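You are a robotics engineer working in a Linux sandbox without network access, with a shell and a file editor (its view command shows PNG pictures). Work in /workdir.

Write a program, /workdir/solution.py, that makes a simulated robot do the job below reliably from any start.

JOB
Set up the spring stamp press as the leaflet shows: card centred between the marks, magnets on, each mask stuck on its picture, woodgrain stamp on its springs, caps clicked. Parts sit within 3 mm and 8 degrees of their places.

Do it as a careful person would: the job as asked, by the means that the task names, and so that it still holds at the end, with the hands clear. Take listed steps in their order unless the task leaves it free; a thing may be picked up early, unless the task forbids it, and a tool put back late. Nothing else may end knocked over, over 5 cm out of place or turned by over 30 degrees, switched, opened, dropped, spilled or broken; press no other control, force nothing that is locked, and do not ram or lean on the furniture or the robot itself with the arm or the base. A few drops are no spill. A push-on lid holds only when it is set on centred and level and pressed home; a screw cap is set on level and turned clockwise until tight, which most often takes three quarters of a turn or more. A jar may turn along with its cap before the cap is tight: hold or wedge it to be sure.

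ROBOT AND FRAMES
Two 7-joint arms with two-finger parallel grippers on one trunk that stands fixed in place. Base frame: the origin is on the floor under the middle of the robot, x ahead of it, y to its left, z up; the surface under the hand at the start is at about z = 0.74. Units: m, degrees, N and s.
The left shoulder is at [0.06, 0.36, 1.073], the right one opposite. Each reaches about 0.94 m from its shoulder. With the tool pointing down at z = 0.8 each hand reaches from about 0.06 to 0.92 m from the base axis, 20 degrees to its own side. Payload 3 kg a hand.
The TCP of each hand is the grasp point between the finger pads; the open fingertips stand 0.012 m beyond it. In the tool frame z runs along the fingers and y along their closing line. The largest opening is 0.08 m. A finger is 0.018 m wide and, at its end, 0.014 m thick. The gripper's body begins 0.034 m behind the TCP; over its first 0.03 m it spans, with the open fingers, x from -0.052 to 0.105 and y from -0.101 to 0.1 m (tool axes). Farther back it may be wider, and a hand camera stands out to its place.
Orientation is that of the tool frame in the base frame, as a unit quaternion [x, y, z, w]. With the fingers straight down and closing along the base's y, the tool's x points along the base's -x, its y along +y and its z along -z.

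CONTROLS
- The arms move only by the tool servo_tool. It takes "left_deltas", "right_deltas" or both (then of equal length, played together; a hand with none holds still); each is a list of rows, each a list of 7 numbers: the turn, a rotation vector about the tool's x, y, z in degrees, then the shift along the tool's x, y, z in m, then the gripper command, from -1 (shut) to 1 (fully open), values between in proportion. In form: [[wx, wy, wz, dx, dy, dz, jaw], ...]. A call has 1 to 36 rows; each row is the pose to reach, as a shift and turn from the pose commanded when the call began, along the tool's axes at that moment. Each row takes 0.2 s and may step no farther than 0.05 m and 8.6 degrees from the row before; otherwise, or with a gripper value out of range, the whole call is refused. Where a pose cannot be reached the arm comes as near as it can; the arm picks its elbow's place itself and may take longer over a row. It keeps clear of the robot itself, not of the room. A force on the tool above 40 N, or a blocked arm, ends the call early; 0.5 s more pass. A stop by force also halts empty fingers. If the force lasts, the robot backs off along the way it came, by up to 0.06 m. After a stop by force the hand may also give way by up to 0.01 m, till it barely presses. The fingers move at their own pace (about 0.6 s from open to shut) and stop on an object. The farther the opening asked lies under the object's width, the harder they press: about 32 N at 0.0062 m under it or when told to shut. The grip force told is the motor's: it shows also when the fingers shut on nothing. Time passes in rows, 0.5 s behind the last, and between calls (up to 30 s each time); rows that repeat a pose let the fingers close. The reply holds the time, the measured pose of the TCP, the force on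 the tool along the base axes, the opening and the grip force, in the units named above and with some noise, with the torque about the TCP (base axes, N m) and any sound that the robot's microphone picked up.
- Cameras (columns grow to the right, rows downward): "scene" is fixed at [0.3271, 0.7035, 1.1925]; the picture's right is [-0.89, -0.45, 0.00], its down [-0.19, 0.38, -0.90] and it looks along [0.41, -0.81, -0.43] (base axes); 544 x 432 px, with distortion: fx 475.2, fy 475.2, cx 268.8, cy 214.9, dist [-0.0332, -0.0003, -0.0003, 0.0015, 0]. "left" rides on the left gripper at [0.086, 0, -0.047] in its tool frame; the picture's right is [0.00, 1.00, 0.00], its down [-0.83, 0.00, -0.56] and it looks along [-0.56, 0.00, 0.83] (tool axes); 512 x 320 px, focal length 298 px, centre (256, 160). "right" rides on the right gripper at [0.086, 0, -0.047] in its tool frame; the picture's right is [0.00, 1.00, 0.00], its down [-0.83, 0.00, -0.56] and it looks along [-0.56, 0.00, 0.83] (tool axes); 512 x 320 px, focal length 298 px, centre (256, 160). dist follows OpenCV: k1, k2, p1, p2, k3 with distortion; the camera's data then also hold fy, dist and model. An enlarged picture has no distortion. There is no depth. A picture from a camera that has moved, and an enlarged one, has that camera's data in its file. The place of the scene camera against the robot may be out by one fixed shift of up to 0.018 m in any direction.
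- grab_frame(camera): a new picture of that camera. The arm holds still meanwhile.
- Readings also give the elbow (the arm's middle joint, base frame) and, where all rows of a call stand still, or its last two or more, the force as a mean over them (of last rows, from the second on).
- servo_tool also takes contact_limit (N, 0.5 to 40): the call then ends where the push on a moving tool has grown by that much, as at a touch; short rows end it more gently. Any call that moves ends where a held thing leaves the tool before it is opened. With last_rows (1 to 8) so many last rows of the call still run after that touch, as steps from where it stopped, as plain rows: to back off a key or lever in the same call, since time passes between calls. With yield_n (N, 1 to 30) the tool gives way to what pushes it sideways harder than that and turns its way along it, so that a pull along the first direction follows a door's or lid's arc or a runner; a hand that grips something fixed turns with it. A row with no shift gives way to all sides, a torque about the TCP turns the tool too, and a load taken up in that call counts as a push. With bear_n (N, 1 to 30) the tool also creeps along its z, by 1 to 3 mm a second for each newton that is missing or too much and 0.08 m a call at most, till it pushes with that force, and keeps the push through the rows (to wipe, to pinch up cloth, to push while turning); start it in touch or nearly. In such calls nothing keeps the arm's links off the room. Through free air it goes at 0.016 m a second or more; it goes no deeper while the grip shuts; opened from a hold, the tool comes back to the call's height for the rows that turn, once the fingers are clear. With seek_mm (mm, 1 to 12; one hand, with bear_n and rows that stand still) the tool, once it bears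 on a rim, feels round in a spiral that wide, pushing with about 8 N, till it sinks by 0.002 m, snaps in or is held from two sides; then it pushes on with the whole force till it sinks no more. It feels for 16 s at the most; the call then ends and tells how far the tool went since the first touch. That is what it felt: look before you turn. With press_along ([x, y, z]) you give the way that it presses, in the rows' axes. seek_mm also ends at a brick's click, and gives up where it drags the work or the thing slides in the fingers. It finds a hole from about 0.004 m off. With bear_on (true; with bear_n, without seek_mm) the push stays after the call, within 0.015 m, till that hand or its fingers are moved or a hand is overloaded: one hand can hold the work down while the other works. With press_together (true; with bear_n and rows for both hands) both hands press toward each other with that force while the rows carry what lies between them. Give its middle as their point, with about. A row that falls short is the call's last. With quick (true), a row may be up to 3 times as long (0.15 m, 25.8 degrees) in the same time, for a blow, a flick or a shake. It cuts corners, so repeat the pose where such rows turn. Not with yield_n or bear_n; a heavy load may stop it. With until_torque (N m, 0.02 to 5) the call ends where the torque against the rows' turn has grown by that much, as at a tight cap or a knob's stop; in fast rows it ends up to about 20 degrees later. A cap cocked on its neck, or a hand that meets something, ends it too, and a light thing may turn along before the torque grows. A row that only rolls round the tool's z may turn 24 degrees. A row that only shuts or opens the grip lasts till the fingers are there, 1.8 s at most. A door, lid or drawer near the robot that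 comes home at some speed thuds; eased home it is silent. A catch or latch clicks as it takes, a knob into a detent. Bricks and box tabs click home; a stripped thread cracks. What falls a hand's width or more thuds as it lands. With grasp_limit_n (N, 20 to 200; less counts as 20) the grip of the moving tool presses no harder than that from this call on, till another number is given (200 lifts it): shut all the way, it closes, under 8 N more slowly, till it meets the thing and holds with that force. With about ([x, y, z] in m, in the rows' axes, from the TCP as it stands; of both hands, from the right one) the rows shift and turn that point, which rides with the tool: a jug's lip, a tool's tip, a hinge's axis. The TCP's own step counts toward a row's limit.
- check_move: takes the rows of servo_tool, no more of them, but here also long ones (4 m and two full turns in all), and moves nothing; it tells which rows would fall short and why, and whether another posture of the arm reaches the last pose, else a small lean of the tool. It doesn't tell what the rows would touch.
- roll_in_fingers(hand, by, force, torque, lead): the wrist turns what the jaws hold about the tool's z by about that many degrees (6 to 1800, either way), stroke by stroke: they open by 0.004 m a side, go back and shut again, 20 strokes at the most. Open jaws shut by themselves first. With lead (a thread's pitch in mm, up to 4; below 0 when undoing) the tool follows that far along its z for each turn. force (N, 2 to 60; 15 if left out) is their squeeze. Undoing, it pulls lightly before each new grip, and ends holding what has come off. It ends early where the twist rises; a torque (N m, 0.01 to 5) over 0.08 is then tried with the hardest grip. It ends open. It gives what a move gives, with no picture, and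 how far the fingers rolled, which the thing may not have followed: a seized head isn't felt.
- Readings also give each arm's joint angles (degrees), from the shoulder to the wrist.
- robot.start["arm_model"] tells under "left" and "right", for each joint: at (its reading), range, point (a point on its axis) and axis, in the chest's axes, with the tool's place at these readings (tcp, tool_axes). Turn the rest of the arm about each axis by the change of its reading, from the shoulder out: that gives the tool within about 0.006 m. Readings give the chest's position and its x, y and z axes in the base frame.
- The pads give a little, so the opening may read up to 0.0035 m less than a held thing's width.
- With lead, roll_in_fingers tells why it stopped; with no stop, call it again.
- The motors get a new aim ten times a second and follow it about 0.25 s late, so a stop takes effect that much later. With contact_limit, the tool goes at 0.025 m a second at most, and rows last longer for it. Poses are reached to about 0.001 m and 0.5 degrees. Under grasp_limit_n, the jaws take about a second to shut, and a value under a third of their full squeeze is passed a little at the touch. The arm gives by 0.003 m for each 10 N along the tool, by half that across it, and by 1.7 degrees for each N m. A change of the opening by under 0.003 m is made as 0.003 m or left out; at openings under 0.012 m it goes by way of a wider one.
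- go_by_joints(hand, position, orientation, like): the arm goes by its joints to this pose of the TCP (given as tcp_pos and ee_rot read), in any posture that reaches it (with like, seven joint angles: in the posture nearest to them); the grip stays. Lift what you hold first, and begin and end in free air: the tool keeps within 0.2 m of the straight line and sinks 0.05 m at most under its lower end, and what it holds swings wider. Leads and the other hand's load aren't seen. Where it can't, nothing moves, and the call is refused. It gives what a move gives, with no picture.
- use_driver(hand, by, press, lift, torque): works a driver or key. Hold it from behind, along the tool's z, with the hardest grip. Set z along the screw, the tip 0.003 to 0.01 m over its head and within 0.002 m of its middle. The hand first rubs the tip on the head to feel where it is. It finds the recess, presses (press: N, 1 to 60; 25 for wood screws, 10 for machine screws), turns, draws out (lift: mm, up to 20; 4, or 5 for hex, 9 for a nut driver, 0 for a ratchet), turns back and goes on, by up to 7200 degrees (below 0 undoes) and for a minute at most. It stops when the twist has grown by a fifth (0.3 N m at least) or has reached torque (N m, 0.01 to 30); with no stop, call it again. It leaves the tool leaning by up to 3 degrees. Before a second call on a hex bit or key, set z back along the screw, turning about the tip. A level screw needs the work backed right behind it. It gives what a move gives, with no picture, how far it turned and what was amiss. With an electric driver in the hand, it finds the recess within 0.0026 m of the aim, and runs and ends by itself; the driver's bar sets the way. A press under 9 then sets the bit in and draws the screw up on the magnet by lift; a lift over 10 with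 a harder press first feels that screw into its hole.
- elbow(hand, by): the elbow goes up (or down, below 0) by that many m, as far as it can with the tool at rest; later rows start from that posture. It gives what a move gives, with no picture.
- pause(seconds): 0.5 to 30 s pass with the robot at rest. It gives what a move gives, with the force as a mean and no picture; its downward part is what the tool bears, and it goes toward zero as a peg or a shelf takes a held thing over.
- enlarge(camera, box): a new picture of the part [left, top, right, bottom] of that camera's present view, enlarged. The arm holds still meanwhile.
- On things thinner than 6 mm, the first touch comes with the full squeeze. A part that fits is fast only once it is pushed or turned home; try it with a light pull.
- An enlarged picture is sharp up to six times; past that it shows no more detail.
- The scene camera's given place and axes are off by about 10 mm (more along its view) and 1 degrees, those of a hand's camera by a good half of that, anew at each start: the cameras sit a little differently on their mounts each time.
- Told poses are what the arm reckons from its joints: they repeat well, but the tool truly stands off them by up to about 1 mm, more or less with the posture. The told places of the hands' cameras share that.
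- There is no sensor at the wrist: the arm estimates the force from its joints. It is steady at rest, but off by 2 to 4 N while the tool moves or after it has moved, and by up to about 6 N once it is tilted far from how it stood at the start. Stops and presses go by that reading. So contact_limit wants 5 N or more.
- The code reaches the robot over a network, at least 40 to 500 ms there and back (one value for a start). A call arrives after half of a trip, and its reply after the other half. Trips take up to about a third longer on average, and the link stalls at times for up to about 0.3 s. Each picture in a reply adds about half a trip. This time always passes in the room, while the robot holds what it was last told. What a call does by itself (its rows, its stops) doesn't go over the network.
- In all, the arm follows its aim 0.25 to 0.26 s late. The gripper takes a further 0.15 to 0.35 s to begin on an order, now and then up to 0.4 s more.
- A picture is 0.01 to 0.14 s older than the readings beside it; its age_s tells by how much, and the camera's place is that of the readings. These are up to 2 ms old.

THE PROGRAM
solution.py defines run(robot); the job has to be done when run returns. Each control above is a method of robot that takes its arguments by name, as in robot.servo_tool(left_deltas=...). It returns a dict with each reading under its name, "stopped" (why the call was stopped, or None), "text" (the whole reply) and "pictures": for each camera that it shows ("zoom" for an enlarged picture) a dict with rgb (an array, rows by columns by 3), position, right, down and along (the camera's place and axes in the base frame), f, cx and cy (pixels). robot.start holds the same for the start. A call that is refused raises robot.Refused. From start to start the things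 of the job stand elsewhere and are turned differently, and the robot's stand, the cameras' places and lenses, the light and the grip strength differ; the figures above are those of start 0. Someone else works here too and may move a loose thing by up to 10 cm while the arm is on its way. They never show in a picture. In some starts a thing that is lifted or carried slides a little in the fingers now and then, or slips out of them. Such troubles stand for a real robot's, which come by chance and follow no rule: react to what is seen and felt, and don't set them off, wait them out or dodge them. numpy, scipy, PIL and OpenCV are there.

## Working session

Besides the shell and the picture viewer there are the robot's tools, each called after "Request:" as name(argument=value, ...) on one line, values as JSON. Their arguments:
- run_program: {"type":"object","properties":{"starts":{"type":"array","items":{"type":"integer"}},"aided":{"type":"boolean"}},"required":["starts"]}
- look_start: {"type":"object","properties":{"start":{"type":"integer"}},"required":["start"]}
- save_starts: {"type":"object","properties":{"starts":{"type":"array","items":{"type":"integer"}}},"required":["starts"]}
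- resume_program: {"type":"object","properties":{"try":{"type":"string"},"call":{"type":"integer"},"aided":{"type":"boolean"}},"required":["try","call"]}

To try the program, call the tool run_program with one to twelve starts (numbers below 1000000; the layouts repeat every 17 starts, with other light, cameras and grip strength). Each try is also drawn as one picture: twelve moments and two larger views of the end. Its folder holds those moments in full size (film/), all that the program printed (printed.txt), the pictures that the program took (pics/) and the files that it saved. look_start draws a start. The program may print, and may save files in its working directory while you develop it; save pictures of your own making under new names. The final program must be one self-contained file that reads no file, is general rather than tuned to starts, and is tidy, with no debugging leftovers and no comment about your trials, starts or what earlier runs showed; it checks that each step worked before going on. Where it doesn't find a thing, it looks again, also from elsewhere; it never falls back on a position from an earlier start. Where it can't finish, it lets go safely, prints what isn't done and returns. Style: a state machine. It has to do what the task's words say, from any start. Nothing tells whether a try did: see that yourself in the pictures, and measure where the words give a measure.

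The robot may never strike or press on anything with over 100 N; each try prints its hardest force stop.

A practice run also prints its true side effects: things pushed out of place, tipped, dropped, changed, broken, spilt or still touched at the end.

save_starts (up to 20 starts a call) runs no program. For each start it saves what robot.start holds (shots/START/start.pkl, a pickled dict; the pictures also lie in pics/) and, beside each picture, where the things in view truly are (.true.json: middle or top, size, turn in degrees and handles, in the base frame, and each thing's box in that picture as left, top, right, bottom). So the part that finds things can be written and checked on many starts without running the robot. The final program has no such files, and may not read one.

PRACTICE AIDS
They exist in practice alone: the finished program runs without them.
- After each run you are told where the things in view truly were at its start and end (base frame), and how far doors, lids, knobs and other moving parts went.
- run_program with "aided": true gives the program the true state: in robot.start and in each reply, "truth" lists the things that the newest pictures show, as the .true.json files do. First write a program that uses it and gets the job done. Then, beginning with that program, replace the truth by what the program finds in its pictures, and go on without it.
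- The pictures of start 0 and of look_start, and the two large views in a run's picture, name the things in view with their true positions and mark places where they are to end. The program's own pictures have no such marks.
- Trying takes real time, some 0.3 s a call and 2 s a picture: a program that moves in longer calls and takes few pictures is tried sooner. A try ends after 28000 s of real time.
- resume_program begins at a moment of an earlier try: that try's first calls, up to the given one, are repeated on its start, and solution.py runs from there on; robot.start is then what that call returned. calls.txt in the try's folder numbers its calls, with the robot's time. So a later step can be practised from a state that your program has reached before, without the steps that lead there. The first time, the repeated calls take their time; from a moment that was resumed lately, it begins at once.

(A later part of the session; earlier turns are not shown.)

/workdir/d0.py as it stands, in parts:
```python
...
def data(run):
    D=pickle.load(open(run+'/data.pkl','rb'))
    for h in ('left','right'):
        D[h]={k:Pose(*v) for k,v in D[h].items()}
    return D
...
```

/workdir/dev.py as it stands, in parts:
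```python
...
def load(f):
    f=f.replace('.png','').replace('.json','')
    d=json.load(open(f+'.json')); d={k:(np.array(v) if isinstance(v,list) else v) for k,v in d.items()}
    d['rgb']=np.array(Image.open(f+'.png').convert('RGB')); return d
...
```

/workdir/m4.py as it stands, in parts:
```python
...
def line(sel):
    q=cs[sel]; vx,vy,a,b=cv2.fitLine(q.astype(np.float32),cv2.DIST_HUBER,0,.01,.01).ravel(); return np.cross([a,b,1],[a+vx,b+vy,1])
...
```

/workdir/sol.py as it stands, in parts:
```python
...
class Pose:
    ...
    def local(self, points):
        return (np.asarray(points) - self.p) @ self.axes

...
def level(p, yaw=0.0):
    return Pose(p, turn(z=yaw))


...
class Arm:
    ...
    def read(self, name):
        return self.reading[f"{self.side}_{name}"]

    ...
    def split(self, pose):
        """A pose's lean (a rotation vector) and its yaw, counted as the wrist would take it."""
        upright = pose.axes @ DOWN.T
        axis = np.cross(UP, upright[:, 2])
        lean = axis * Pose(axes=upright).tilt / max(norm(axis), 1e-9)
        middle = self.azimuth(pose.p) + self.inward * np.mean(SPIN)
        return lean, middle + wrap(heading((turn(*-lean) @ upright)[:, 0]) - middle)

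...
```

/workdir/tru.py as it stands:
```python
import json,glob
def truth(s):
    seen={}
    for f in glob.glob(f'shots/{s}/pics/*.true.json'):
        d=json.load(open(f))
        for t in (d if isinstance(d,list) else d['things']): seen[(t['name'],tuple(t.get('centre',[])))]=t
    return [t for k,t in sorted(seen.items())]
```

```bash
cd /workdir; awk '$1>=300' runs/045_start3/joints.txt | sed 's/|[^|]*|/|/'; echo; awk '$1>=365 && $1<=400' runs/045_start15/joints.txt | sed 's/|[^|]*|/|/'; grep -n -A3 -E '^ *(308|339)\b' runs/045_start3/calls.txt | cut -c1-400 | head -20
```

```text
300 check:large acorn mask | [-0.031, -0.3089, 1.3829] [-16.4, -32.2, 16.2, 154.7, 10.2, 56.8, -8.3]
302 begin:far spring | [-0.031, -0.3089, 1.3829] [-16.4, -32.2, 16.2, 154.7, 10.2, 56.8, -8.3]
303 begin:far spring | [0.3332, -0.253, 1.2169] [13.6, 50.6, 28.7, 68.5, -21.0, 81.3, 9.7]
305 find:far spring | [0.3639, -0.361, 1.192] [-5.6, 54.7, 20.2, 57.2, -15.8, 85.6, 5.9]
308 pick:far spring | [0.3461, -0.4229, 1.2179] [-19.3, 50.3, 25.5, 89.0, -23.7, 38.5, -14.8]
309 recover:far spring | [0.3461, -0.4229, 1.2179] [-19.3, 50.2, 25.5, 89.2, -23.7, 38.4, -14.8]
310 recover:far spring | [0.3449, -0.422, 1.2189] [-19.3, 50.0, 25.5, 89.6, -23.7, 38.3, -14.6]
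311 recover:far spring | [0.3449, -0.422, 1.2189] [-19.3, 50.0, 25.5, 89.5, -23.7, 38.4, -14.6]
312 recover:far spring | [0.336, -0.4221, 1.2359] [-20.1, 46.8, 26.6, 90.3, -22.4, 40.7, -15.2]
313 check_card:far spring | [0.3329, -0.2541, 1.2181] [13.4, 50.6, 29.2, 68.6, -21.4, 81.5, 9.5]
315 check:far spring | [0.3521, -0.249, 1.1671] [14.2, 59.9, 25.9, 54.0, -22.6, 75.5, 7.7]
317 find:far spring | [0.353, -0.2669, 1.1821] [9.9, 57.5, 29.9, 57.3, -29.3, 75.0, -36.1]
320 find:far spring | [0.36, -0.2481, 1.139] [13.0, 65.6, 30.7, 53.1, -28.0, 53.1, -8.7]
324 recover:far spring | [0.36, -0.2481, 1.139] [13.0, 65.7, 30.7, 53.1, -28.0, 53.1, -8.8]
325 recover:far spring | [0.357, -0.2491, 1.1519] [12.8, 63.3, 31.2, 53.0, -27.2, 55.5, -9.0]
326 check_card:far spring | [0.332, -0.2509, 1.2179] [14.1, 50.5, 28.2, 68.6, -20.8, 81.2, 9.6]
328 check:far spring | [0.351, -0.2491, 1.169] [14.5, 59.4, 25.0, 54.7, -21.9, 74.9, 7.9]
330 find:far spring | [0.3391, -0.2471, 1.2] [16.0, 53.5, 22.3, 62.3, -15.0, 70.7, 52.7]
333 find:far spring | [0.3532, -0.2627, 1.1799] [14.6, 56.7, 14.4, 70.8, -33.1, 32.4, 37.6]
336 find:far spring | [0.3529, -0.3762, 1.216] [-8.6, 50.1, 19.9, 66.7, -4.8, 75.6, 46.7]
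339 pick:far spring | [0.3431, -0.4231, 1.2241] [-20.1, 49.2, 27.3, 88.1, -22.0, 42.6, -6.7]
340 finish:far spring | [0.3431, -0.4231, 1.2241] [-20.1, 49.2, 27.3, 88.1, -22.0, 42.5, -6.7]
341 finish:far spring | [0.342, -0.4229, 1.2249] [-20.1, 49.0, 27.3, 88.4, -22.1, 42.4, -6.7]

365 begin:far spring | [0.3269, -0.305, 1.2539] [-0.6, 45.4, 44.9, 88.0, -30.0, 75.8, 17.0]
367 find:far spring | [0.245, -0.353, 1.3421] [-19.3, 24.3, 55.5, 120.6, -21.8, 62.8, 15.4]
371 find:far spring | [0.331, -0.2911, 1.242] [2.1, 47.9, 45.2, 83.7, -31.1, 77.8, 17.1]
374 find:far spring | [0.3169, -0.4039, 1.2702] [-21.6, 41.1, 40.5, 90.9, -25.3, 73.9, 14.7]
377 pick:far spring | [0.3111, -0.4219, 1.2731] [-26.0, 40.5, 40.8, 103.9, -29.8, 50.3, -1.5]
378 recover:far spring | [0.3111, -0.4219, 1.2731] [-26.0, 40.5, 40.8, 103.9, -29.8, 50.3, -1.5]
379 recover:far spring | [0.2999, -0.4201, 1.286] [-27.1, 37.5, 42.4, 103.9, -27.5, 52.9, -2.7]
380 check_card:far spring | [0.3229, -0.2988, 1.257] [1.3, 44.2, 42.3, 88.0, -28.1, 75.1, 15.9]
382 check:far spring | [0.3452, -0.294, 1.2179] [2.6, 51.9, 39.5, 76.3, -32.4, 68.5, 15.4]
384 find:far spring | [0.3463, -0.2509, 1.187] [11.2, 57.8, 38.8, 59.7, -41.2, 85.7, -27.9]
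387 find:far spring | [0.3541, -0.2509, 1.165] [9.4, 63.2, 46.3, 61.2, -40.0, 67.1, -33.4]
391 find:far spring | [0.299, -0.415, 1.2881] [-25.3, 36.8, 40.0, 97.6, -34.5, 69.5, -22.7]
394 pick:far spring | [0.2971, -0.426, 1.2871] [-28.2, 37.1, 41.1, 102.4, -35.6, 60.6, -17.0]
395 recover:far spring | [0.2971, -0.426, 1.2871] [-28.3, 37.1, 41.1, 102.4, -35.6, 60.6, -17.0]
396 recover:far spring | [0.2871, -0.423, 1.3001] [-29.1, 34.3, 42.3, 102.0, -33.2, 63.1, -18.5]
397 check_card:far spring | [0.3251, -0.3008, 1.2541] [0.3, 45.1, 43.8, 87.4, -28.8, 76.0, 16.2]
399 check:far spring | [0.3451, -0.2929, 1.218] [2.9, 51.9, 39.1, 76.2, -31.9, 68.5, 15.3]
308:308 661.3 s servo_tool
309-309 662.7 s pause
310-310 664.0 s servo_tool
311-311 665.5 s pause
--
339:339 720.9 s servo_tool
340-340 722.7 s servo_tool
341-341 724.1 s servo_tool
```

View /workdir/runs/045_start3/film/10_661s.png

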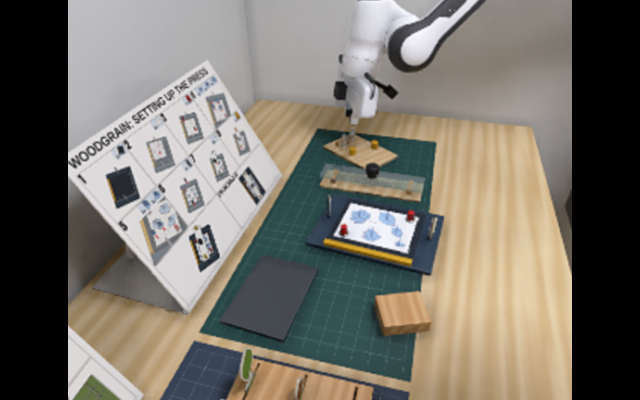

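```bash
cd /workdir; cat > t51.py <<'E'
import glob,re,ast,pickle,numpy as np
from scipy.spatial.transform import Rotation as R
np.set_printoptions(precision=3,suppress=True,linewidth=200)
S=pickle.load(open(sorted(glob.glob('shots/*/start.pkl'))[0],'rb')); M=S['arm_model']['right']; print(M)
def fk(q):
    P=np.array(M['point'],float); A=np.array(M['axis'],float); T=np.array(M['tcp'],float); X=np.array(M['tool_axes'],float)
    for i in range(7):
        r=R.from_rotvec(A[i]*np.radians(q[i]-M['at'][i])); o=P[i].copy()
        P[i+1:]=o+r.apply(P[i+1:]-o) if i<6 else P[i+1:]; A[i+1:]=r.apply(A[i+1:]) if i<6 else A[i+1:]; T=o+r.apply(T-o); X=r.apply(X)
    c=np.array(S['chest position']); return P+c,A,T+c,X
PY={0:39,1:-8,2:-6,3:22,4:-74,5:46,6:-64,7:20,8:24,9:-117,10:40,11:-55,12:13,13:24,14:-22,15:35.5,16:43}
out=[]
for d in sorted(glob.glob('runs/04[345]_start*')):
    try: L=open(d+'/joints.txt').read().splitlines()
    except: continue
    s=int(d.split('start')[1]); rows=[]
    for l in L:
        h,a,b=l.split('|'); m=re.findall(r'\[[^\]]*\]',b); q=ast.literal_eval(m[1]); P,A,T,X=fk(q)
        rows.append((P[5][1]-PY[s]/1e3,h,P[3],P[5],A[5],T,X[2],q))
    w=min(rows,key=lambda r:r[0]); print(d[5:],'%.3f'%w[0],w[1],'el',w[2],'wr',w[3],'ax',w[4],'tcp',w[5],'z',w[6])
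E
python3 t51.py
```

```text
{'at': [8.08, -3.56, 4.93, 128.98, 0.48, 54.56, 12.86], 'range': [[-164.0, 164.0], [-99.0, 99.0], [-164.0, 164.0], [6.0, 174.0], [-164.0, 164.0], [-33.0, 179.0], [-209.0, 119.0]], 'point': [[0.06, -0.36, 0.0], [0.06, -0.36, 0.0], [0.0406, -0.3628, 0.3154], [0.1208, -0.3442, 0.3205], [0.4724, -0.2638, 0.1651], [0.4724, -0.2638, 0.1651], [0.5582, -0.2443, 0.0581]], 'axis': [[0.0, 0.0, 1.0], [-0.1406, 0.9901, 0.0], [-0.0615, -0.0087, 0.9981], [-0.225, 0.9743, -0.0053], [0.7946, 0.1803, -0.5797], [-0.2203, 0.9754, 0.0015], [-0.0001, 0.0015, -1.0]], 'slides': [False, False, False, False, False, False, False], 'tcp': [0.5582, -0.2442, -0.0419], 'tool_axes': [[-1.0, 0.0023, 0.0001], [0.0023, 1.0, 0.0015], [-0.0001, 0.0015, -1.0]]}
043_start0 -0.402 2 calibrate:card  el [-0.032 -0.368  1.386] wr [ 0.332 -0.363  1.239] ax [-0.02   1.     0.002] tcp [ 0.419 -0.361  1.032] z [-0.004  0.002 -1.   ]
043_start12 -0.379 2 calibrate:card  el [-0.034 -0.379  1.385] wr [ 0.331 -0.366  1.239] ax [-0.05   0.999  0.003] tcp [ 0.42  -0.361  1.033] z [ 0.005  0.003 -1.   ]
043_start15 -0.397 2 calibrate:card  el [-0.033 -0.367  1.386] wr [ 0.331 -0.362  1.24 ] ax [-0.018  1.     0.001] tcp [ 0.42  -0.36   1.033] z [ 0.002  0.001 -1.   ]
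043_start16 -0.409 141 pick:near magnet  el [ 0.304 -0.396  1.286] wr [ 0.541 -0.366  0.975] ax [-0.221  0.975 -0.   ] tcp [ 0.628 -0.347  0.768] z [ 0.003  0.    -1.   ]
043_start2 -0.369 126 pick:near magnet  el [ 0.328 -0.394  1.256] wr [ 0.627 -0.375  1.002] ax [-0.12   0.993 -0.002] tcp [ 0.715 -0.365  0.795] z [ 0.003 -0.002 -1.   ]
043_start3 -0.383 2 calibrate:card  el [-0.032 -0.365  1.386] wr [ 0.333 -0.361  1.241] ax [-0.017  1.    -0.001] tcp [ 0.42  -0.36   1.033] z [-0.002 -0.001 -1.   ]
043_start5 -0.412 2 calibrate:card  el [-0.032 -0.38   1.386] wr [ 0.332 -0.366  1.239] ax [-0.05   0.999  0.006] tcp [ 0.42  -0.36   1.032] z [-0.     0.006 -1.   ]
043_start9 -0.313 125 pick:far magnet  el [ 0.288 -0.416  1.3  ] wr [ 0.506 -0.43   0.974] ax [0.003 1.    0.004] tcp [ 0.594 -0.43   0.767] z [ 0.     0.004 -1.   ]
044_start1 -0.376 136 pick:near magnet  el [ 0.286 -0.406  1.304] wr [ 0.497 -0.384  0.974] ax [-0.224  0.975 -0.   ] tcp [ 0.583 -0.365  0.767] z [ 0. -0. -1.]
044_start10 -0.404 2 calibrate:card  el [-0.033 -0.374  1.386] wr [ 0.332 -0.364  1.24 ] ax [-0.04   0.999  0.   ] tcp [ 0.419 -0.36   1.032] z [-0.003  0.    -1.   ]
044_start11 -0.318 94 pick:far magnet  el [ 0.321 -0.396  1.266] wr [ 0.583 -0.373  0.974] ax [-0.158  0.987  0.001] tcp [ 0.669 -0.359  0.767] z [-0.002  0.001 -1.   ]
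044_start13 -0.386 2 calibrate:card  el [-0.033 -0.364  1.386] wr [ 0.332 -0.362  1.239] ax [-0.006  1.     0.006] tcp [ 0.42  -0.36   1.032] z [ 0.     0.006 -1.   ]
044_start4 -0.359 127 pick:near magnet  el [ 0.312 -0.425  1.271] wr [ 0.568 -0.433  0.974] ax [-0.056  0.998 -0.007] tcp [ 0.656 -0.43   0.766] z [-0.    -0.007 -1.   ]
044_start6 -0.337 374 pick:far cap  el [ 0.284 -0.406  1.306] wr [ 0.477 -0.401  0.964] ax [-0.277  0.96  -0.045] tcp [ 0.578 -0.381  0.763] z [ 0.08  -0.024 -0.997]
044_start8 -0.386 2 calibrate:card  el [-0.034 -0.369  1.386] wr [ 0.331 -0.362  1.239] ax [-0.028  1.    -0.   ] tcp [ 0.42  -0.36   1.033] z [ 0.005 -0.    -1.   ]
045_start0 -0.402 2 calibrate:card  el [-0.032 -0.368  1.386] wr [ 0.332 -0.363  1.24 ] ax [-0.02  1.    0.  ] tcp [ 0.42  -0.361  1.033] z [-0.002  0.    -1.   ]
045_start11 -0.321 95 pick:far magnet  el [ 0.321 -0.399  1.265] wr [ 0.583 -0.376  0.974] ax [-0.171  0.985 -0.001] tcp [ 0.67  -0.361  0.767] z [ 0.    -0.001 -1.   ]
045_start12 -0.379 2 calibrate:card  el [-0.034 -0.379  1.385] wr [ 0.33  -0.366  1.239] ax [-0.051  0.999  0.002] tcp [ 0.419 -0.361  1.033] z [ 0.006  0.002 -1.   ]
045_start13 -0.385 2 calibrate:card  el [-0.033 -0.364  1.386] wr [ 0.332 -0.361  1.24 ] ax [-0.01   1.     0.001] tcp [ 0.42  -0.36   1.033] z [ 0.002  0.001 -1.   ]
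045_start14 -0.371 95 pick:far magnet  el [ 0.281 -0.401  1.31 ] wr [ 0.484 -0.393  0.974] ax [-0.145  0.989 -0.005] tcp [ 0.571 -0.382  0.767] z [-0.    -0.005 -1.   ]
045_start15 -0.398 2 calibrate:card  el [-0.034 -0.367  1.386] wr [ 0.331 -0.362  1.239] ax [-0.018  1.     0.001] tcp [ 0.419 -0.361  1.033] z [ 0.003  0.001 -1.   ]
045_start16 -0.409 113 pick:near magnet  el [ 0.304 -0.394  1.287] wr [ 0.542 -0.366  0.975] ax [-0.206  0.978  0.   ] tcp [ 0.628 -0.348  0.768] z [-0.002 -0.    -1.   ]
045_start2 -0.381 97 pick:far magnet  el [ 0.332 -0.411  1.247] wr [ 0.595 -0.387  0.956] ax [-0.147  0.989  0.024] tcp [ 0.715 -0.364  0.767] z [ 0.166  0.048 -0.985]
045_start3 -0.385 308 pick:far spring  el [ 0.346 -0.423  1.217] wr [ 0.673 -0.363  1.009] ax [-0.252  0.967  0.042] tcp [ 0.785 -0.326  0.817] z [ 0.13   0.077 -0.989]
045_start5 -0.412 2 calibrate:card  el [-0.033 -0.38   1.385] wr [ 0.331 -0.366  1.24 ] ax [-0.05   0.999  0.006] tcp [ 0.42  -0.36   1.033] z [ 0.003  0.006 -1.   ]
045_start7 -0.383 2 calibrate:card  el [-0.033 -0.369  1.386] wr [ 0.331 -0.363  1.239] ax [-0.024  1.     0.002] tcp [ 0.42  -0.361  1.032] z [ 0.001  0.002 -1.   ]
045_start9 -0.312 147 pick:far magnet  el [ 0.288 -0.414  1.3  ] wr [ 0.505 -0.429  0.974] ax [-0.007  1.    -0.002] tcp [ 0.593 -0.429  0.767] z [-0.003 -0.003 -1.   ]
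```

```bash
cd /workdir; ls shots; python3 - <<'E'
import cv2,numpy as np,json,glob
ims=[]
for s in (3,15,12,4):
    f=glob.glob(f'shots/{s}/pics/*scene.png')
    if not f: print('no',s); continue
    im=cv2.imread(f[0]); j=json.load(open(f[0][:-4]+'.json'))
    p=np.array(j['position']); R=np.array([j['right'],j['down'],j['along']])
    def px(P): q=R@(np.array(P)-p); return int(j['cx']+j['f']*q[0]/q[2]),int(j['cy']+j['f']*q[1]/q[2])
    for y,c in ((-.5,(0,0,255)),(-.6,(0,255,0)),(-.7,(255,0,0))):
        cv2.line(im,px((.3,y,.74)),px((1.1,y,.74)),c,1)
    ims.append(im)
cv2.imwrite('v/a.png',np.vstack([np.hstack(ims[:2]),np.hstack(ims[2:])]))
E
```

```text
0
1
10
11
12
13
14
15
16
2
3
4
5
6
7
8
9
```

View /workdir/v/a.png

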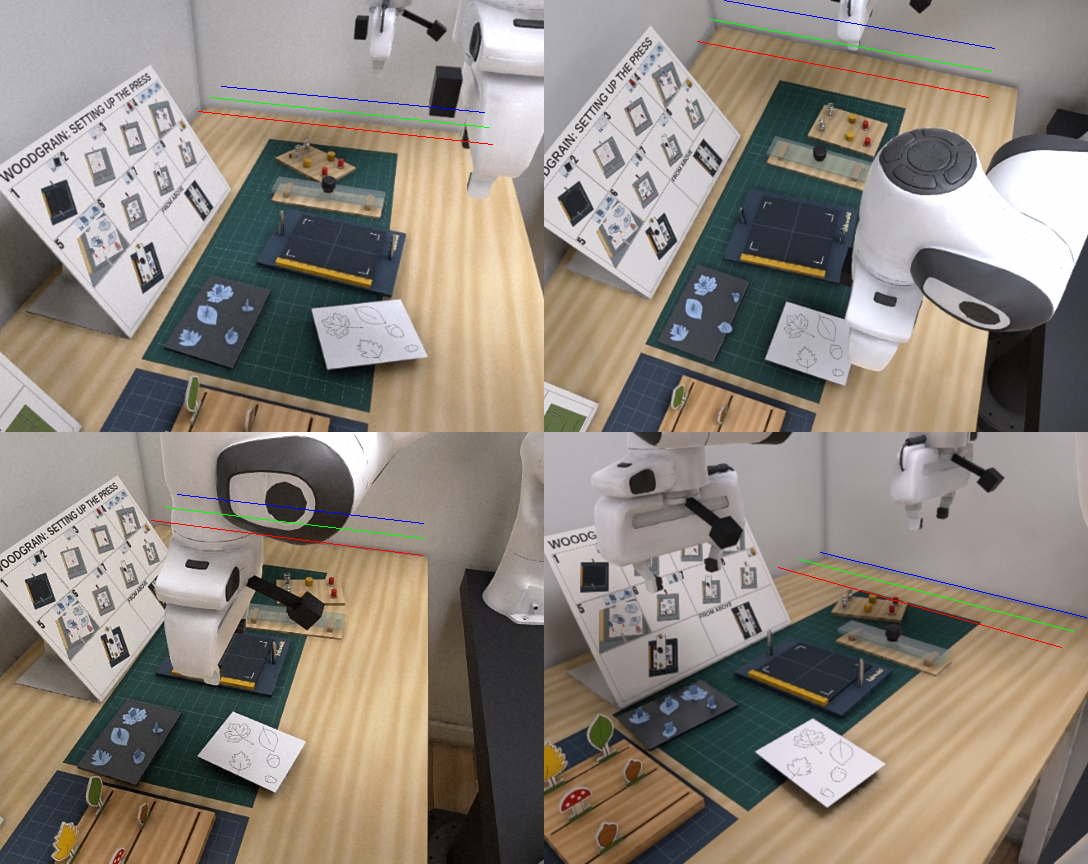

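```bash
cd /workdir; cat x/calm.py; cat ratio.py; python3 ratio.py 045 | cut -c1-230; python3 ratio.py 044 | cut -c1-230
```

```text
# dev only: keeps tapping by timing so that the run stays quick; logs which taps work
_std=MaskStep.pat
def _pat(self,arm):
    robot=arm.robot; rng=np.random.default_rng(); out=open('taps.txt','a'); b=arm.bench
    def cost(): arm.reading=robot.pause(seconds=.5); return robot.real/max(robot.took,.1)
    acorn='acorn' in self.name
    if not acorn: _std(self,arm)
    last=cost(); print('#',self.name[:5],'std' if not acorn else 'released','%.1f'%last,file=out,flush=True)
    tg=self.target(b); top=tg*Pose(mm(0,0,16.4)); pts=b.obstacles()
    def pose(kind,off):
        opts=[]
        for yaw,tilt in ([(y,0) for y in (90,270)] if kind=='across' else list(itertools.product((0,180),self.TILTS))):
            if kind=='sheet': tool=tg*Grip(0,yaw,tilt).pose
            else: tool=top*Pose(axes=hand_axes(yaw,tilt))*Pose(mm(9*np.sign(tilt),off,0)+(0,0,FINGERTIP)).inverse()
            opts.append((tool,abs(tilt)/10))
        return arm.best(opts,pts,.009 if kind=='sheet' else 0)[0]
    kinds=['sheet',str(rng.choice(['along','across']))]; rng.shuffle(kinds); n=0; wake=2 if 'small' in self.name else 0; moved=False
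    for kind in kinds*4:
        if last<5 and (not wake or n>7): break
        t0=pose(kind,3)
        if t0 is None: continue
        hi=Pose((*t0.p[:2],top.p[2]+FINGERTIP+.008),t0.axes); arm.jaw=.009 if kind=='sheet' else 0; moved=True
        arm.go(Pose((*arm.pose.p[:2],hi.p[2]),arm.pose.axes),hi,hi,exact=True); arm.go(t0.shifted(UP*.003))
        for k in range(4):
            if last<5 and (not wake or n>7): break
            n+=1; tool=t0; d=rng.choice([.8,1.3,1.9,2.6]); lx,ly=rng.choice([-1.5,0,1.5],2)*(kind!='sheet'); rate=rng.choice([4,.4])
            if last<5: d,rate=5,4; wake-=1
            tool=top*Pose(axes=turn(x=lx,y=ly))*top.inverse()*t0
            arm.play([tool.shifted(UP*z*MM) for z in (3,0,-min(d,2),-d,-d,-d)]); dz=(arm.pose.p[2]-tool.p[2])*1e3; c0=robot.real/robot.took
            base=arm.aim; zs=list(np.arange(-d+rate,.3,rate))+[3]
            arm.reading=robot.servo_tool(left_deltas=[[0,0,0,*map(float,base.axes.T@(UP*(z+d)*MM)),float(2*arm.jaw/OPEN-1)] for z in zs]); arm.aim=tool.shifted(UP*3*MM)
            c=cost(); print(self.name[:5],kind,round(180-t0.tilt),lx,ly,d,rate,'%.1f %.1f %.1f %.1f'%(dz,c0,last,c),file=out,flush=True); last=c
    if moved: arm.rise(25*MM)
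MaskStep.pat=_pat
import itertools,sys,glob
for d in sorted(glob.glob('runs/%s_*'%sys.argv[1])):
    L=[l.rsplit(None,5) for l in open(d+'/times.txt')]
    R=[(l[0].split(None,1)[1],float(l[3]),float(l[5])) for l in L if l[1]=='servo_tool']; o=''
    for k,g in itertools.groupby(R,lambda r:r[0]):
        g=list(g)
        if k.startswith('check_card') and not k.endswith(('card','magnet')): o+=' %s:%.0f'%(k.split(':')[1][:5].replace(' ',''),sum(x[2] for x in g)/max(sum(x[1] for x in g),.1))
    print(d[9:],o)
start0  beech:1 birch:1 maple:1 small:2 small:1 small:1
start11  beech:1 birch:1 maple:1 small:1 small:62
start12  beech:1 birch:1 maple:1 small:1 large:1 fars:1 near:1 stamp:1 farc:1 farc:1 near:1
start13  beech:1 birch:1 birch:1
start14  beech:1 birch:1 birch:1 maple:1 small:1 small:47
start15  beech:1 birch:1 maple:1 small:1 large:1 large:1 fars:1 fars:1 fars:1 near:1 stamp:1 farc:1 near:1
start16  beech:1 beech:1 birch:1 maple:1
start2  beech:1 birch:1 maple:1 small:1 small:1 large:1 fars:1 near:1 stamp:1 farc:1 near:1
start3  beech:1 birch:1 maple:1 small:1 large:1 fars:1 fars:1
start5  beech:1 birch:1 maple:1 small:1 small:38 small:36
start7  beech:1 birch:1 maple:1 small:1 small:1 large:1 fars:1 near:1 stamp:1 farc:1 near:1
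start9  beech:1 birch:1 birch:1 birch:1 maple:1 maple:1 small:1 small:30
start1  beech:1 birch:1 maple:1 small:19 large:26
start10  beech:1 birch:1 birch:1 maple:1 small:22 small:28 large:25
start11  beech:1 beech:1 beech:1
start13  beech:1 beech:20 beech:22
start4  beech:1 birch:1 maple:1 small:1 large:1 large:1 large:1 fars:1 near:1 near:1 stamp:1 farc:1 near:1
start6  beech:1 birch:1 maple:1 small:1 large:1 fars:1 near:1 stamp:1 farc:1 near:1
start8  beech:1 birch:1 maple:1 small:20 small:26
```

```bash
cd /workdir; for s in 0 2 3 5 7 9 11 12 13 14 15 16; do echo "== $s"; grep -i acorn runs/045_start$s/taps.txt | cut -c1-90 | head -14; done | head -150
```

```text
== 0
== 2
== 3
== 5
== 7
== 9
== 11
== 12
== 13
== 14
== 15
== 16
```

```bash
cd /workdir; python3 - <<'E'
import glob
for s in (0,2,3,5,7,9,11,12,13,14,15,16):
    o=''
    for l in open(f'runs/045_start{s}/taps.txt'):
        w=l.split()
        if w[0]=='#': o+=f'\n   {w[1]} {w[2][:3]} {float(w[3]):.0f}:' if (w[1] in('small','large') or float(w[3])>5) else ''
        else: o+=f' {w[1][:2]}{w[5]}{"s" if w[6]=="0.4" else ""}>{float(w[10]):.0f}'
    print(s,o)
E
```

```text
0 
   birch std 27: al1.3s>1
   small rel 21: sh0.8s>29 sh1.3s>31 sh1.3s>26 sh0.8>27 ac1.3s>1 ac5>1 ac5>2
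2 
   small rel 1: sh5>0 sh5>1
   large rel 1:
3 
   small rel 27: ac2.6s>1 ac5>0 ac5>1
   large rel 40: sh1.9s>34 sh1.9s>1
5 
   small rel 29: al1.9>1 al5>1 al5>16 al0.8s>19 sh2.6s>24 sh0.8>20 sh0.8>0
   large rel 39: al1.9>34
7 
   small rel 0: sh5>17 sh1.3>32 sh1.9>1 sh5>1
   large rel 34: ac0.8s>1
9 
   small rel 35: ac1.3s>35 ac1.3s>34 ac2.6>29 ac2.6s>38 sh1.9s>1 sh5>1 sh5>1
   large rel 63:
11 
   small rel 24: al2.6>14 al2.6>14 al0.8>1 al5>24 sh0.8>26 sh1.3>23 sh1.3>1 sh5>1
   large rel 60:
12 
   small rel 23: sh1.9>25 sh1.3s>1 sh5>1 sh5>1
   large rel 34: sh0.8>32 sh1.9>28 sh0.8s>39 sh1.3s>1
13 
   maple std 38: al1.3s>24 al2.6>35 al1.9>30 al1.9>29 al2.6s>29 al1.9s>26 al1.3s>33 al1.3>32 al0.8s>28 al0.8s>33
14 
   small rel 26: al1.9s>23 al1.9s>1 al5>28 al1.3>28 sh2.6>30 sh1.3s>30 sh2.6>30 sh1.9>24 al2.6s>1
15 
   small rel 28: ac0.8>34 ac0.8s>1 ac5>38 ac2.6>38 sh0.8>26 sh1.3>1 sh5>1
   large rel 29: ac1.9>29 ac2.6>1
16 
   small rel 83: ac2.6s>78 ac1.3>70 ac1.9s>71 ac1.3>67 sh0.8s>72
```

```bash
cd /workdir; cat > t52.py <<'E'
import pickle,glob,numpy as np,sys
from d0 import *
import sol
from sol import level,mm
for d in sorted(glob.glob('runs/%s_start*'%sys.argv[1]),key=lambda d:int(d.split('start')[1])):
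    try: L=pickle.load(open(d+'/data.pkl','rb'))['log']
    except: continue
    acc={}
    for e in L:
        if not e['tag'].startswith('check_card') or not e['truth']: continue
        T=lambda n:[level(t['centre'],t['yaw']) for t in e['truth'] if n in t['name']]
        if not T('stamp press') or not T('card panel'): continue
        P,C=T('stamp press')[0],T('card panel')[0]
        ms=[P.local(m.p)[:2]*1e3 for m in T('magnet')]; ms=sorted([m-np.sign(m[0])*np.array([42,-55]) for m in ms if abs(m[0])<60 and abs(m[1])<80],key=lambda m:0)
        if len(ms)==2: acc[e['tag'][11:16]]=(P.local(C.p)[:2]*1e3,np.mean(ms,0))
    print(d[9:],' '.join('%s c(%.1f %.1f) m(%.1f %.1f)'%(k,*c,*m) for k,(c,m) in acc.items() if k in('near ','maple','large')))
E
python3 t52.py 045; python3 t52.py 044; grep -h END runs/04[45]_*/log.txt | sed 's/\[.*\]//' | cut -c1-130
```

```text
start0 near  c(1.0 0.1) m(1.0 0.6) maple c(1.0 0.1) m(1.0 0.6)
start2 near  c(1.0 0.0) m(1.0 0.5) maple c(2.0 1.1) m(1.5 0.6) large c(2.0 0.1) m(1.5 0.6)
start3 near  c(0.0 0.0) m(-1.0 -0.1) maple c(-0.1 1.0) m(-0.5 -0.1) large c(-0.1 1.0) m(-0.5 -0.1)
start5 near  c(-1.0 1.0) m(-0.5 1.0) maple c(0.1 2.0) m(-0.5 1.0)
start7 near  c(-1.0 -0.1) m(0.0 -0.0) maple c(0.9 1.1) m(0.0 -0.0) large c(-1.0 -0.1) m(0.0 -0.0)
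start9 near  c(1.0 -0.0) m(1.0 0.5) maple c(2.0 1.0) m(1.0 0.5)
start11 near  c(-1.0 1.0) m(-1.0 1.0) maple c(0.0 2.0) m(-1.0 1.0)
start12 near  c(-1.0 1.0) m(-1.5 0.5) maple c(0.0 0.0) m(-1.5 -1.5) large c(0.0 1.0) m(-1.5 -1.5)
start13 near  c(0.0 0.0) m(-0.4 0.6)
start14 near  c(0.0 1.0) m(-0.5 -0.5) maple c(1.0 1.0) m(-0.5 -0.5)
start15 near  c(1.1 0.9) m(0.0 0.5) maple c(1.1 0.9) m(0.0 0.5) large c(1.1 0.9) m(0.0 0.5)
start16 near  c(0.0 0.0) m(-0.5 0.5) maple c(1.0 1.0) m(-0.5 0.5)
start1 near  c(-1.0 0.0) m(-1.5 -0.5) maple c(0.0 0.0) m(-1.5 -0.5)
start4 near  c(1.1 0.9) m(0.5 -0.0) maple c(0.0 0.0) m(0.5 -0.0) large c(1.1 0.9) m(0.5 -0.0)
start6 near  c(1.1 0.9) m(0.5 -0.1) maple c(0.0 0.0) m(-0.5 -0.4) large c(1.1 0.9) m(-0.5 -0.4)
start8 near  c(-2.0 -0.0) m(-2.0 -0.0) maple c(-0.0 2.0) m(-2.0 -0.0)
start10 near  c(1.0 -0.0) m(0.5 -1.0) maple c(2.0 1.0) m(0.5 -1.0) large c(0.0 0.0) m(0.5 -1.0)
start11 near  c(0.0 1.0) m(-1.5 1.0)
start13 near  c(-0.9 1.1) m(-0.5 0.1)
 508 #303 END real 2732  card 1.0/-0 0.9/1 2.7/1 0.4/-0 1.1/-0 1.7/-0 mag 2.4 2.0
 552 #332 END real 2711  card 0.0/-0 0.9/-1 0.5/-0 0.8/-1 1.0/-0 33.1/61 mag 0.3 2.0
 273 #162 END real 350  card 1.0/1 mag 2.0 1.2
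 601 #289 END real 2757  card 1.0/-0 1.2/-0 mag 1.0 1.4
 822 #498 END real 1741  card 1.4/-0 1.1/-2 0.2/-0 0.2/-1 0.6/1 1.7/-0 mag 1.0 1.3
 728 #409 END real 1588  card 1.4/-0 0.7/-0 1.1/1 0.6/-1 1.3/-2 0.8/-0 mag 0.9 1.4
 563 #350 END real 2751  card 1.4/-1 1.1/0 1.3/1 0.7/1 1.3/0 0.4/0 mag 1.4 2.0
 657 #447 END real 1833  card 1.0/-0 1.5/-0 1.7/-0 1.9/-0 mag 0.9 0.1
 509 #306 END real 3394  card 2.8/1 1.1/-2 1.3/0 2.0/0 1.2/0 0.6/0 mag 1.5 2.0
 981 #538 END real 2314  card 1.4/0 0.0/-1 1.0/0 0.0/0 0.0/0 0.0/0 mag 1.0 1.0
 638 #312 END real 3345  card 1.0/0 1.7/1 0.9/2 2.2/0 mag 0.8 0.7
 546 #329 END real 3365  card 2.8/0 0.5/0 2.2/1 0.8/1 0.3/1 2.9/0 mag 3.8 3.3
 890 #532 END real 2420  card 1.4/1 0.4/-1 2.0/0 2.3/-1 0.8/-1 2.0/0 mag 1.9 0.4
 500 #284 END real 3316  card 2.2/1 0.9/-1 1.8/-1 2.6/0 0.3/-2 mag 2.0 2.4
 810 #418 END real 1339  card 1.0/1 1.7/-1 0.5/0 1.3/-1 1.1/-1 1.3/-1 mag 0.7 0.3
 724 #341 END real 1676  card 1.0/0 1.1/1 1.1/1 1.4/0 1.5/0 1.2/1 mag 0.9 1.5
 528 #323 END real 3300  card 2.8/0 0.5/-1 3.3/0 1.5/-1 1.1/-1 0.4/0 mag 3.3 2.2
 829 #430 END real 1711  card 1.0/1 0.5/-1 0.8/0 1.7/-1 0.7/3 1.3/0 mag 1.0 1.1
 683 #418 END real 3377  card 1.0/-0 0.6/-0 1.5/1 1.5/-0 1.1/-0 0.7/-0 mag 1.1 1.0
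```

```bash
cd /workdir; grep -n -B6 -A10 "AUDIT \['far" runs/045_start12/log.txt | cut -c1-260; grep -n "force" runs/045_start12/log.txt | cut -c1-400; tail -5 runs/045_start12/printed.txt | cut -c1-600
```

```text
54- 673 #358   check (0.0 0.0 0.0 | -0.0 t0.0) err(0.2 -0.1 -2.0 y0.0 t0/0) card (-0.3 1.2 1.0 | 0.3 t0.0) press (660.2 12.0 754.0 | -90.1 t0.0) -> begin
55- 676 #361 find:near spring (603.3 -283.2 741.0 | 0.0 t0.0) err(1.3 -0.2 -7.0 y0.0 t0/0)
56- 690 #368   pick (600.6 -283.2 746.8 | 0.0 t0.0) err(-1.4 -0.2 -31.2 y0.0 t0/1) op 0.0136 hand yaw 15 tilt -10 
57- 694 #370   held (-0.3 0.4 0.3 | 0.1 t0.4) err(-1.0 0.2 -0.9 y0.0 t0/1) op 0.0136 conf (-0.6 -0.8 0.0 | 0.0 t0.0) 0.95
58- 704 #374     feel short 0.5  [-0.7, -3.2, 1.5]
59- 712 #380   check (0.0 0.0 0.0 | -0.0 t0.0) err(-0.7 -0.9 -2.0 y0.0 t0/0) card (-0.4 1.2 1.0 | 0.3 t0.0) press (660.3 11.9 754.0 | -90.1 t0.0) -> begin
60: 736 #398 AUDIT ['far magnet']
61- 739 #401 find:far magnet (712.5 55.7 757.0 | 0.0 t0.0) err(-1.5 -1.3 0.0 y0.0 t0/0)
62- 753 #407   pick (713.6 56.4 754.9 | 0.0 t0.0) err(-0.4 -1.6 -32.1 y0.0 t0/0) op 0.0122 hand yaw 90 tilt 5 
63- 755 #409   held (-0.1 0.3 -0.4 | -0.2 t0.2) err(-0.8 -1.9 -2.0 y0.0 t0/0) op 0.0122 conf (0.1 -2.4 0.0 | 0.4 t0.0) 0.80
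64- 759 #411     feel short 0.5  [-0.4, -0.6, 0.5]
65- 765 #415   card (0.5 2.4 1.0 | -0.7 t0.0) press (657.5 13.2 754.0 | -89.1 t0.0) -> centre
66- 772 #419     feel short 6.9  [-0.1, -1.8, 1.3]
67- 784 #427   check (2.4 1.0 0.0 | -0.0 t0.0) err(-0.9 -0.8 -2.0 y0.0 t0/0) card (-0.8 1.1 1.0 | -0.3 t0.0) press (657.5 13.2 754.0 | -89.1 t0.0) -> pick
68- 797 #432     STOP stopped in row 1 (right hand): the force on the tool passed its limit at 40 N (the readings are from after the stop); the commanded pose is now the measured one
69- 798 #433   pick (714.4 54.3 754.8 | -89.4 t0.0) err(0.4 -0.7 -30.2 y0.0 t0/1) op 0.0122 hand yaw 105 tilt 5 
70- 800 #435   held (0.4 -0.1 -2.3 | 0.2 t0.2) err(0.0 -1.1 -2.8 y0.0 t0/1) op 0.0122 conf (1.2 -0.6 0.0 | -0.3 t0.0) 0.86
68: 797 #432     STOP stopped in row 1 (right hand): the force on the tool passed its limit at 40 N (the readings are from after the stop); the commanded pose is now the measured one
far cap: the far cap is no longer where it was
```

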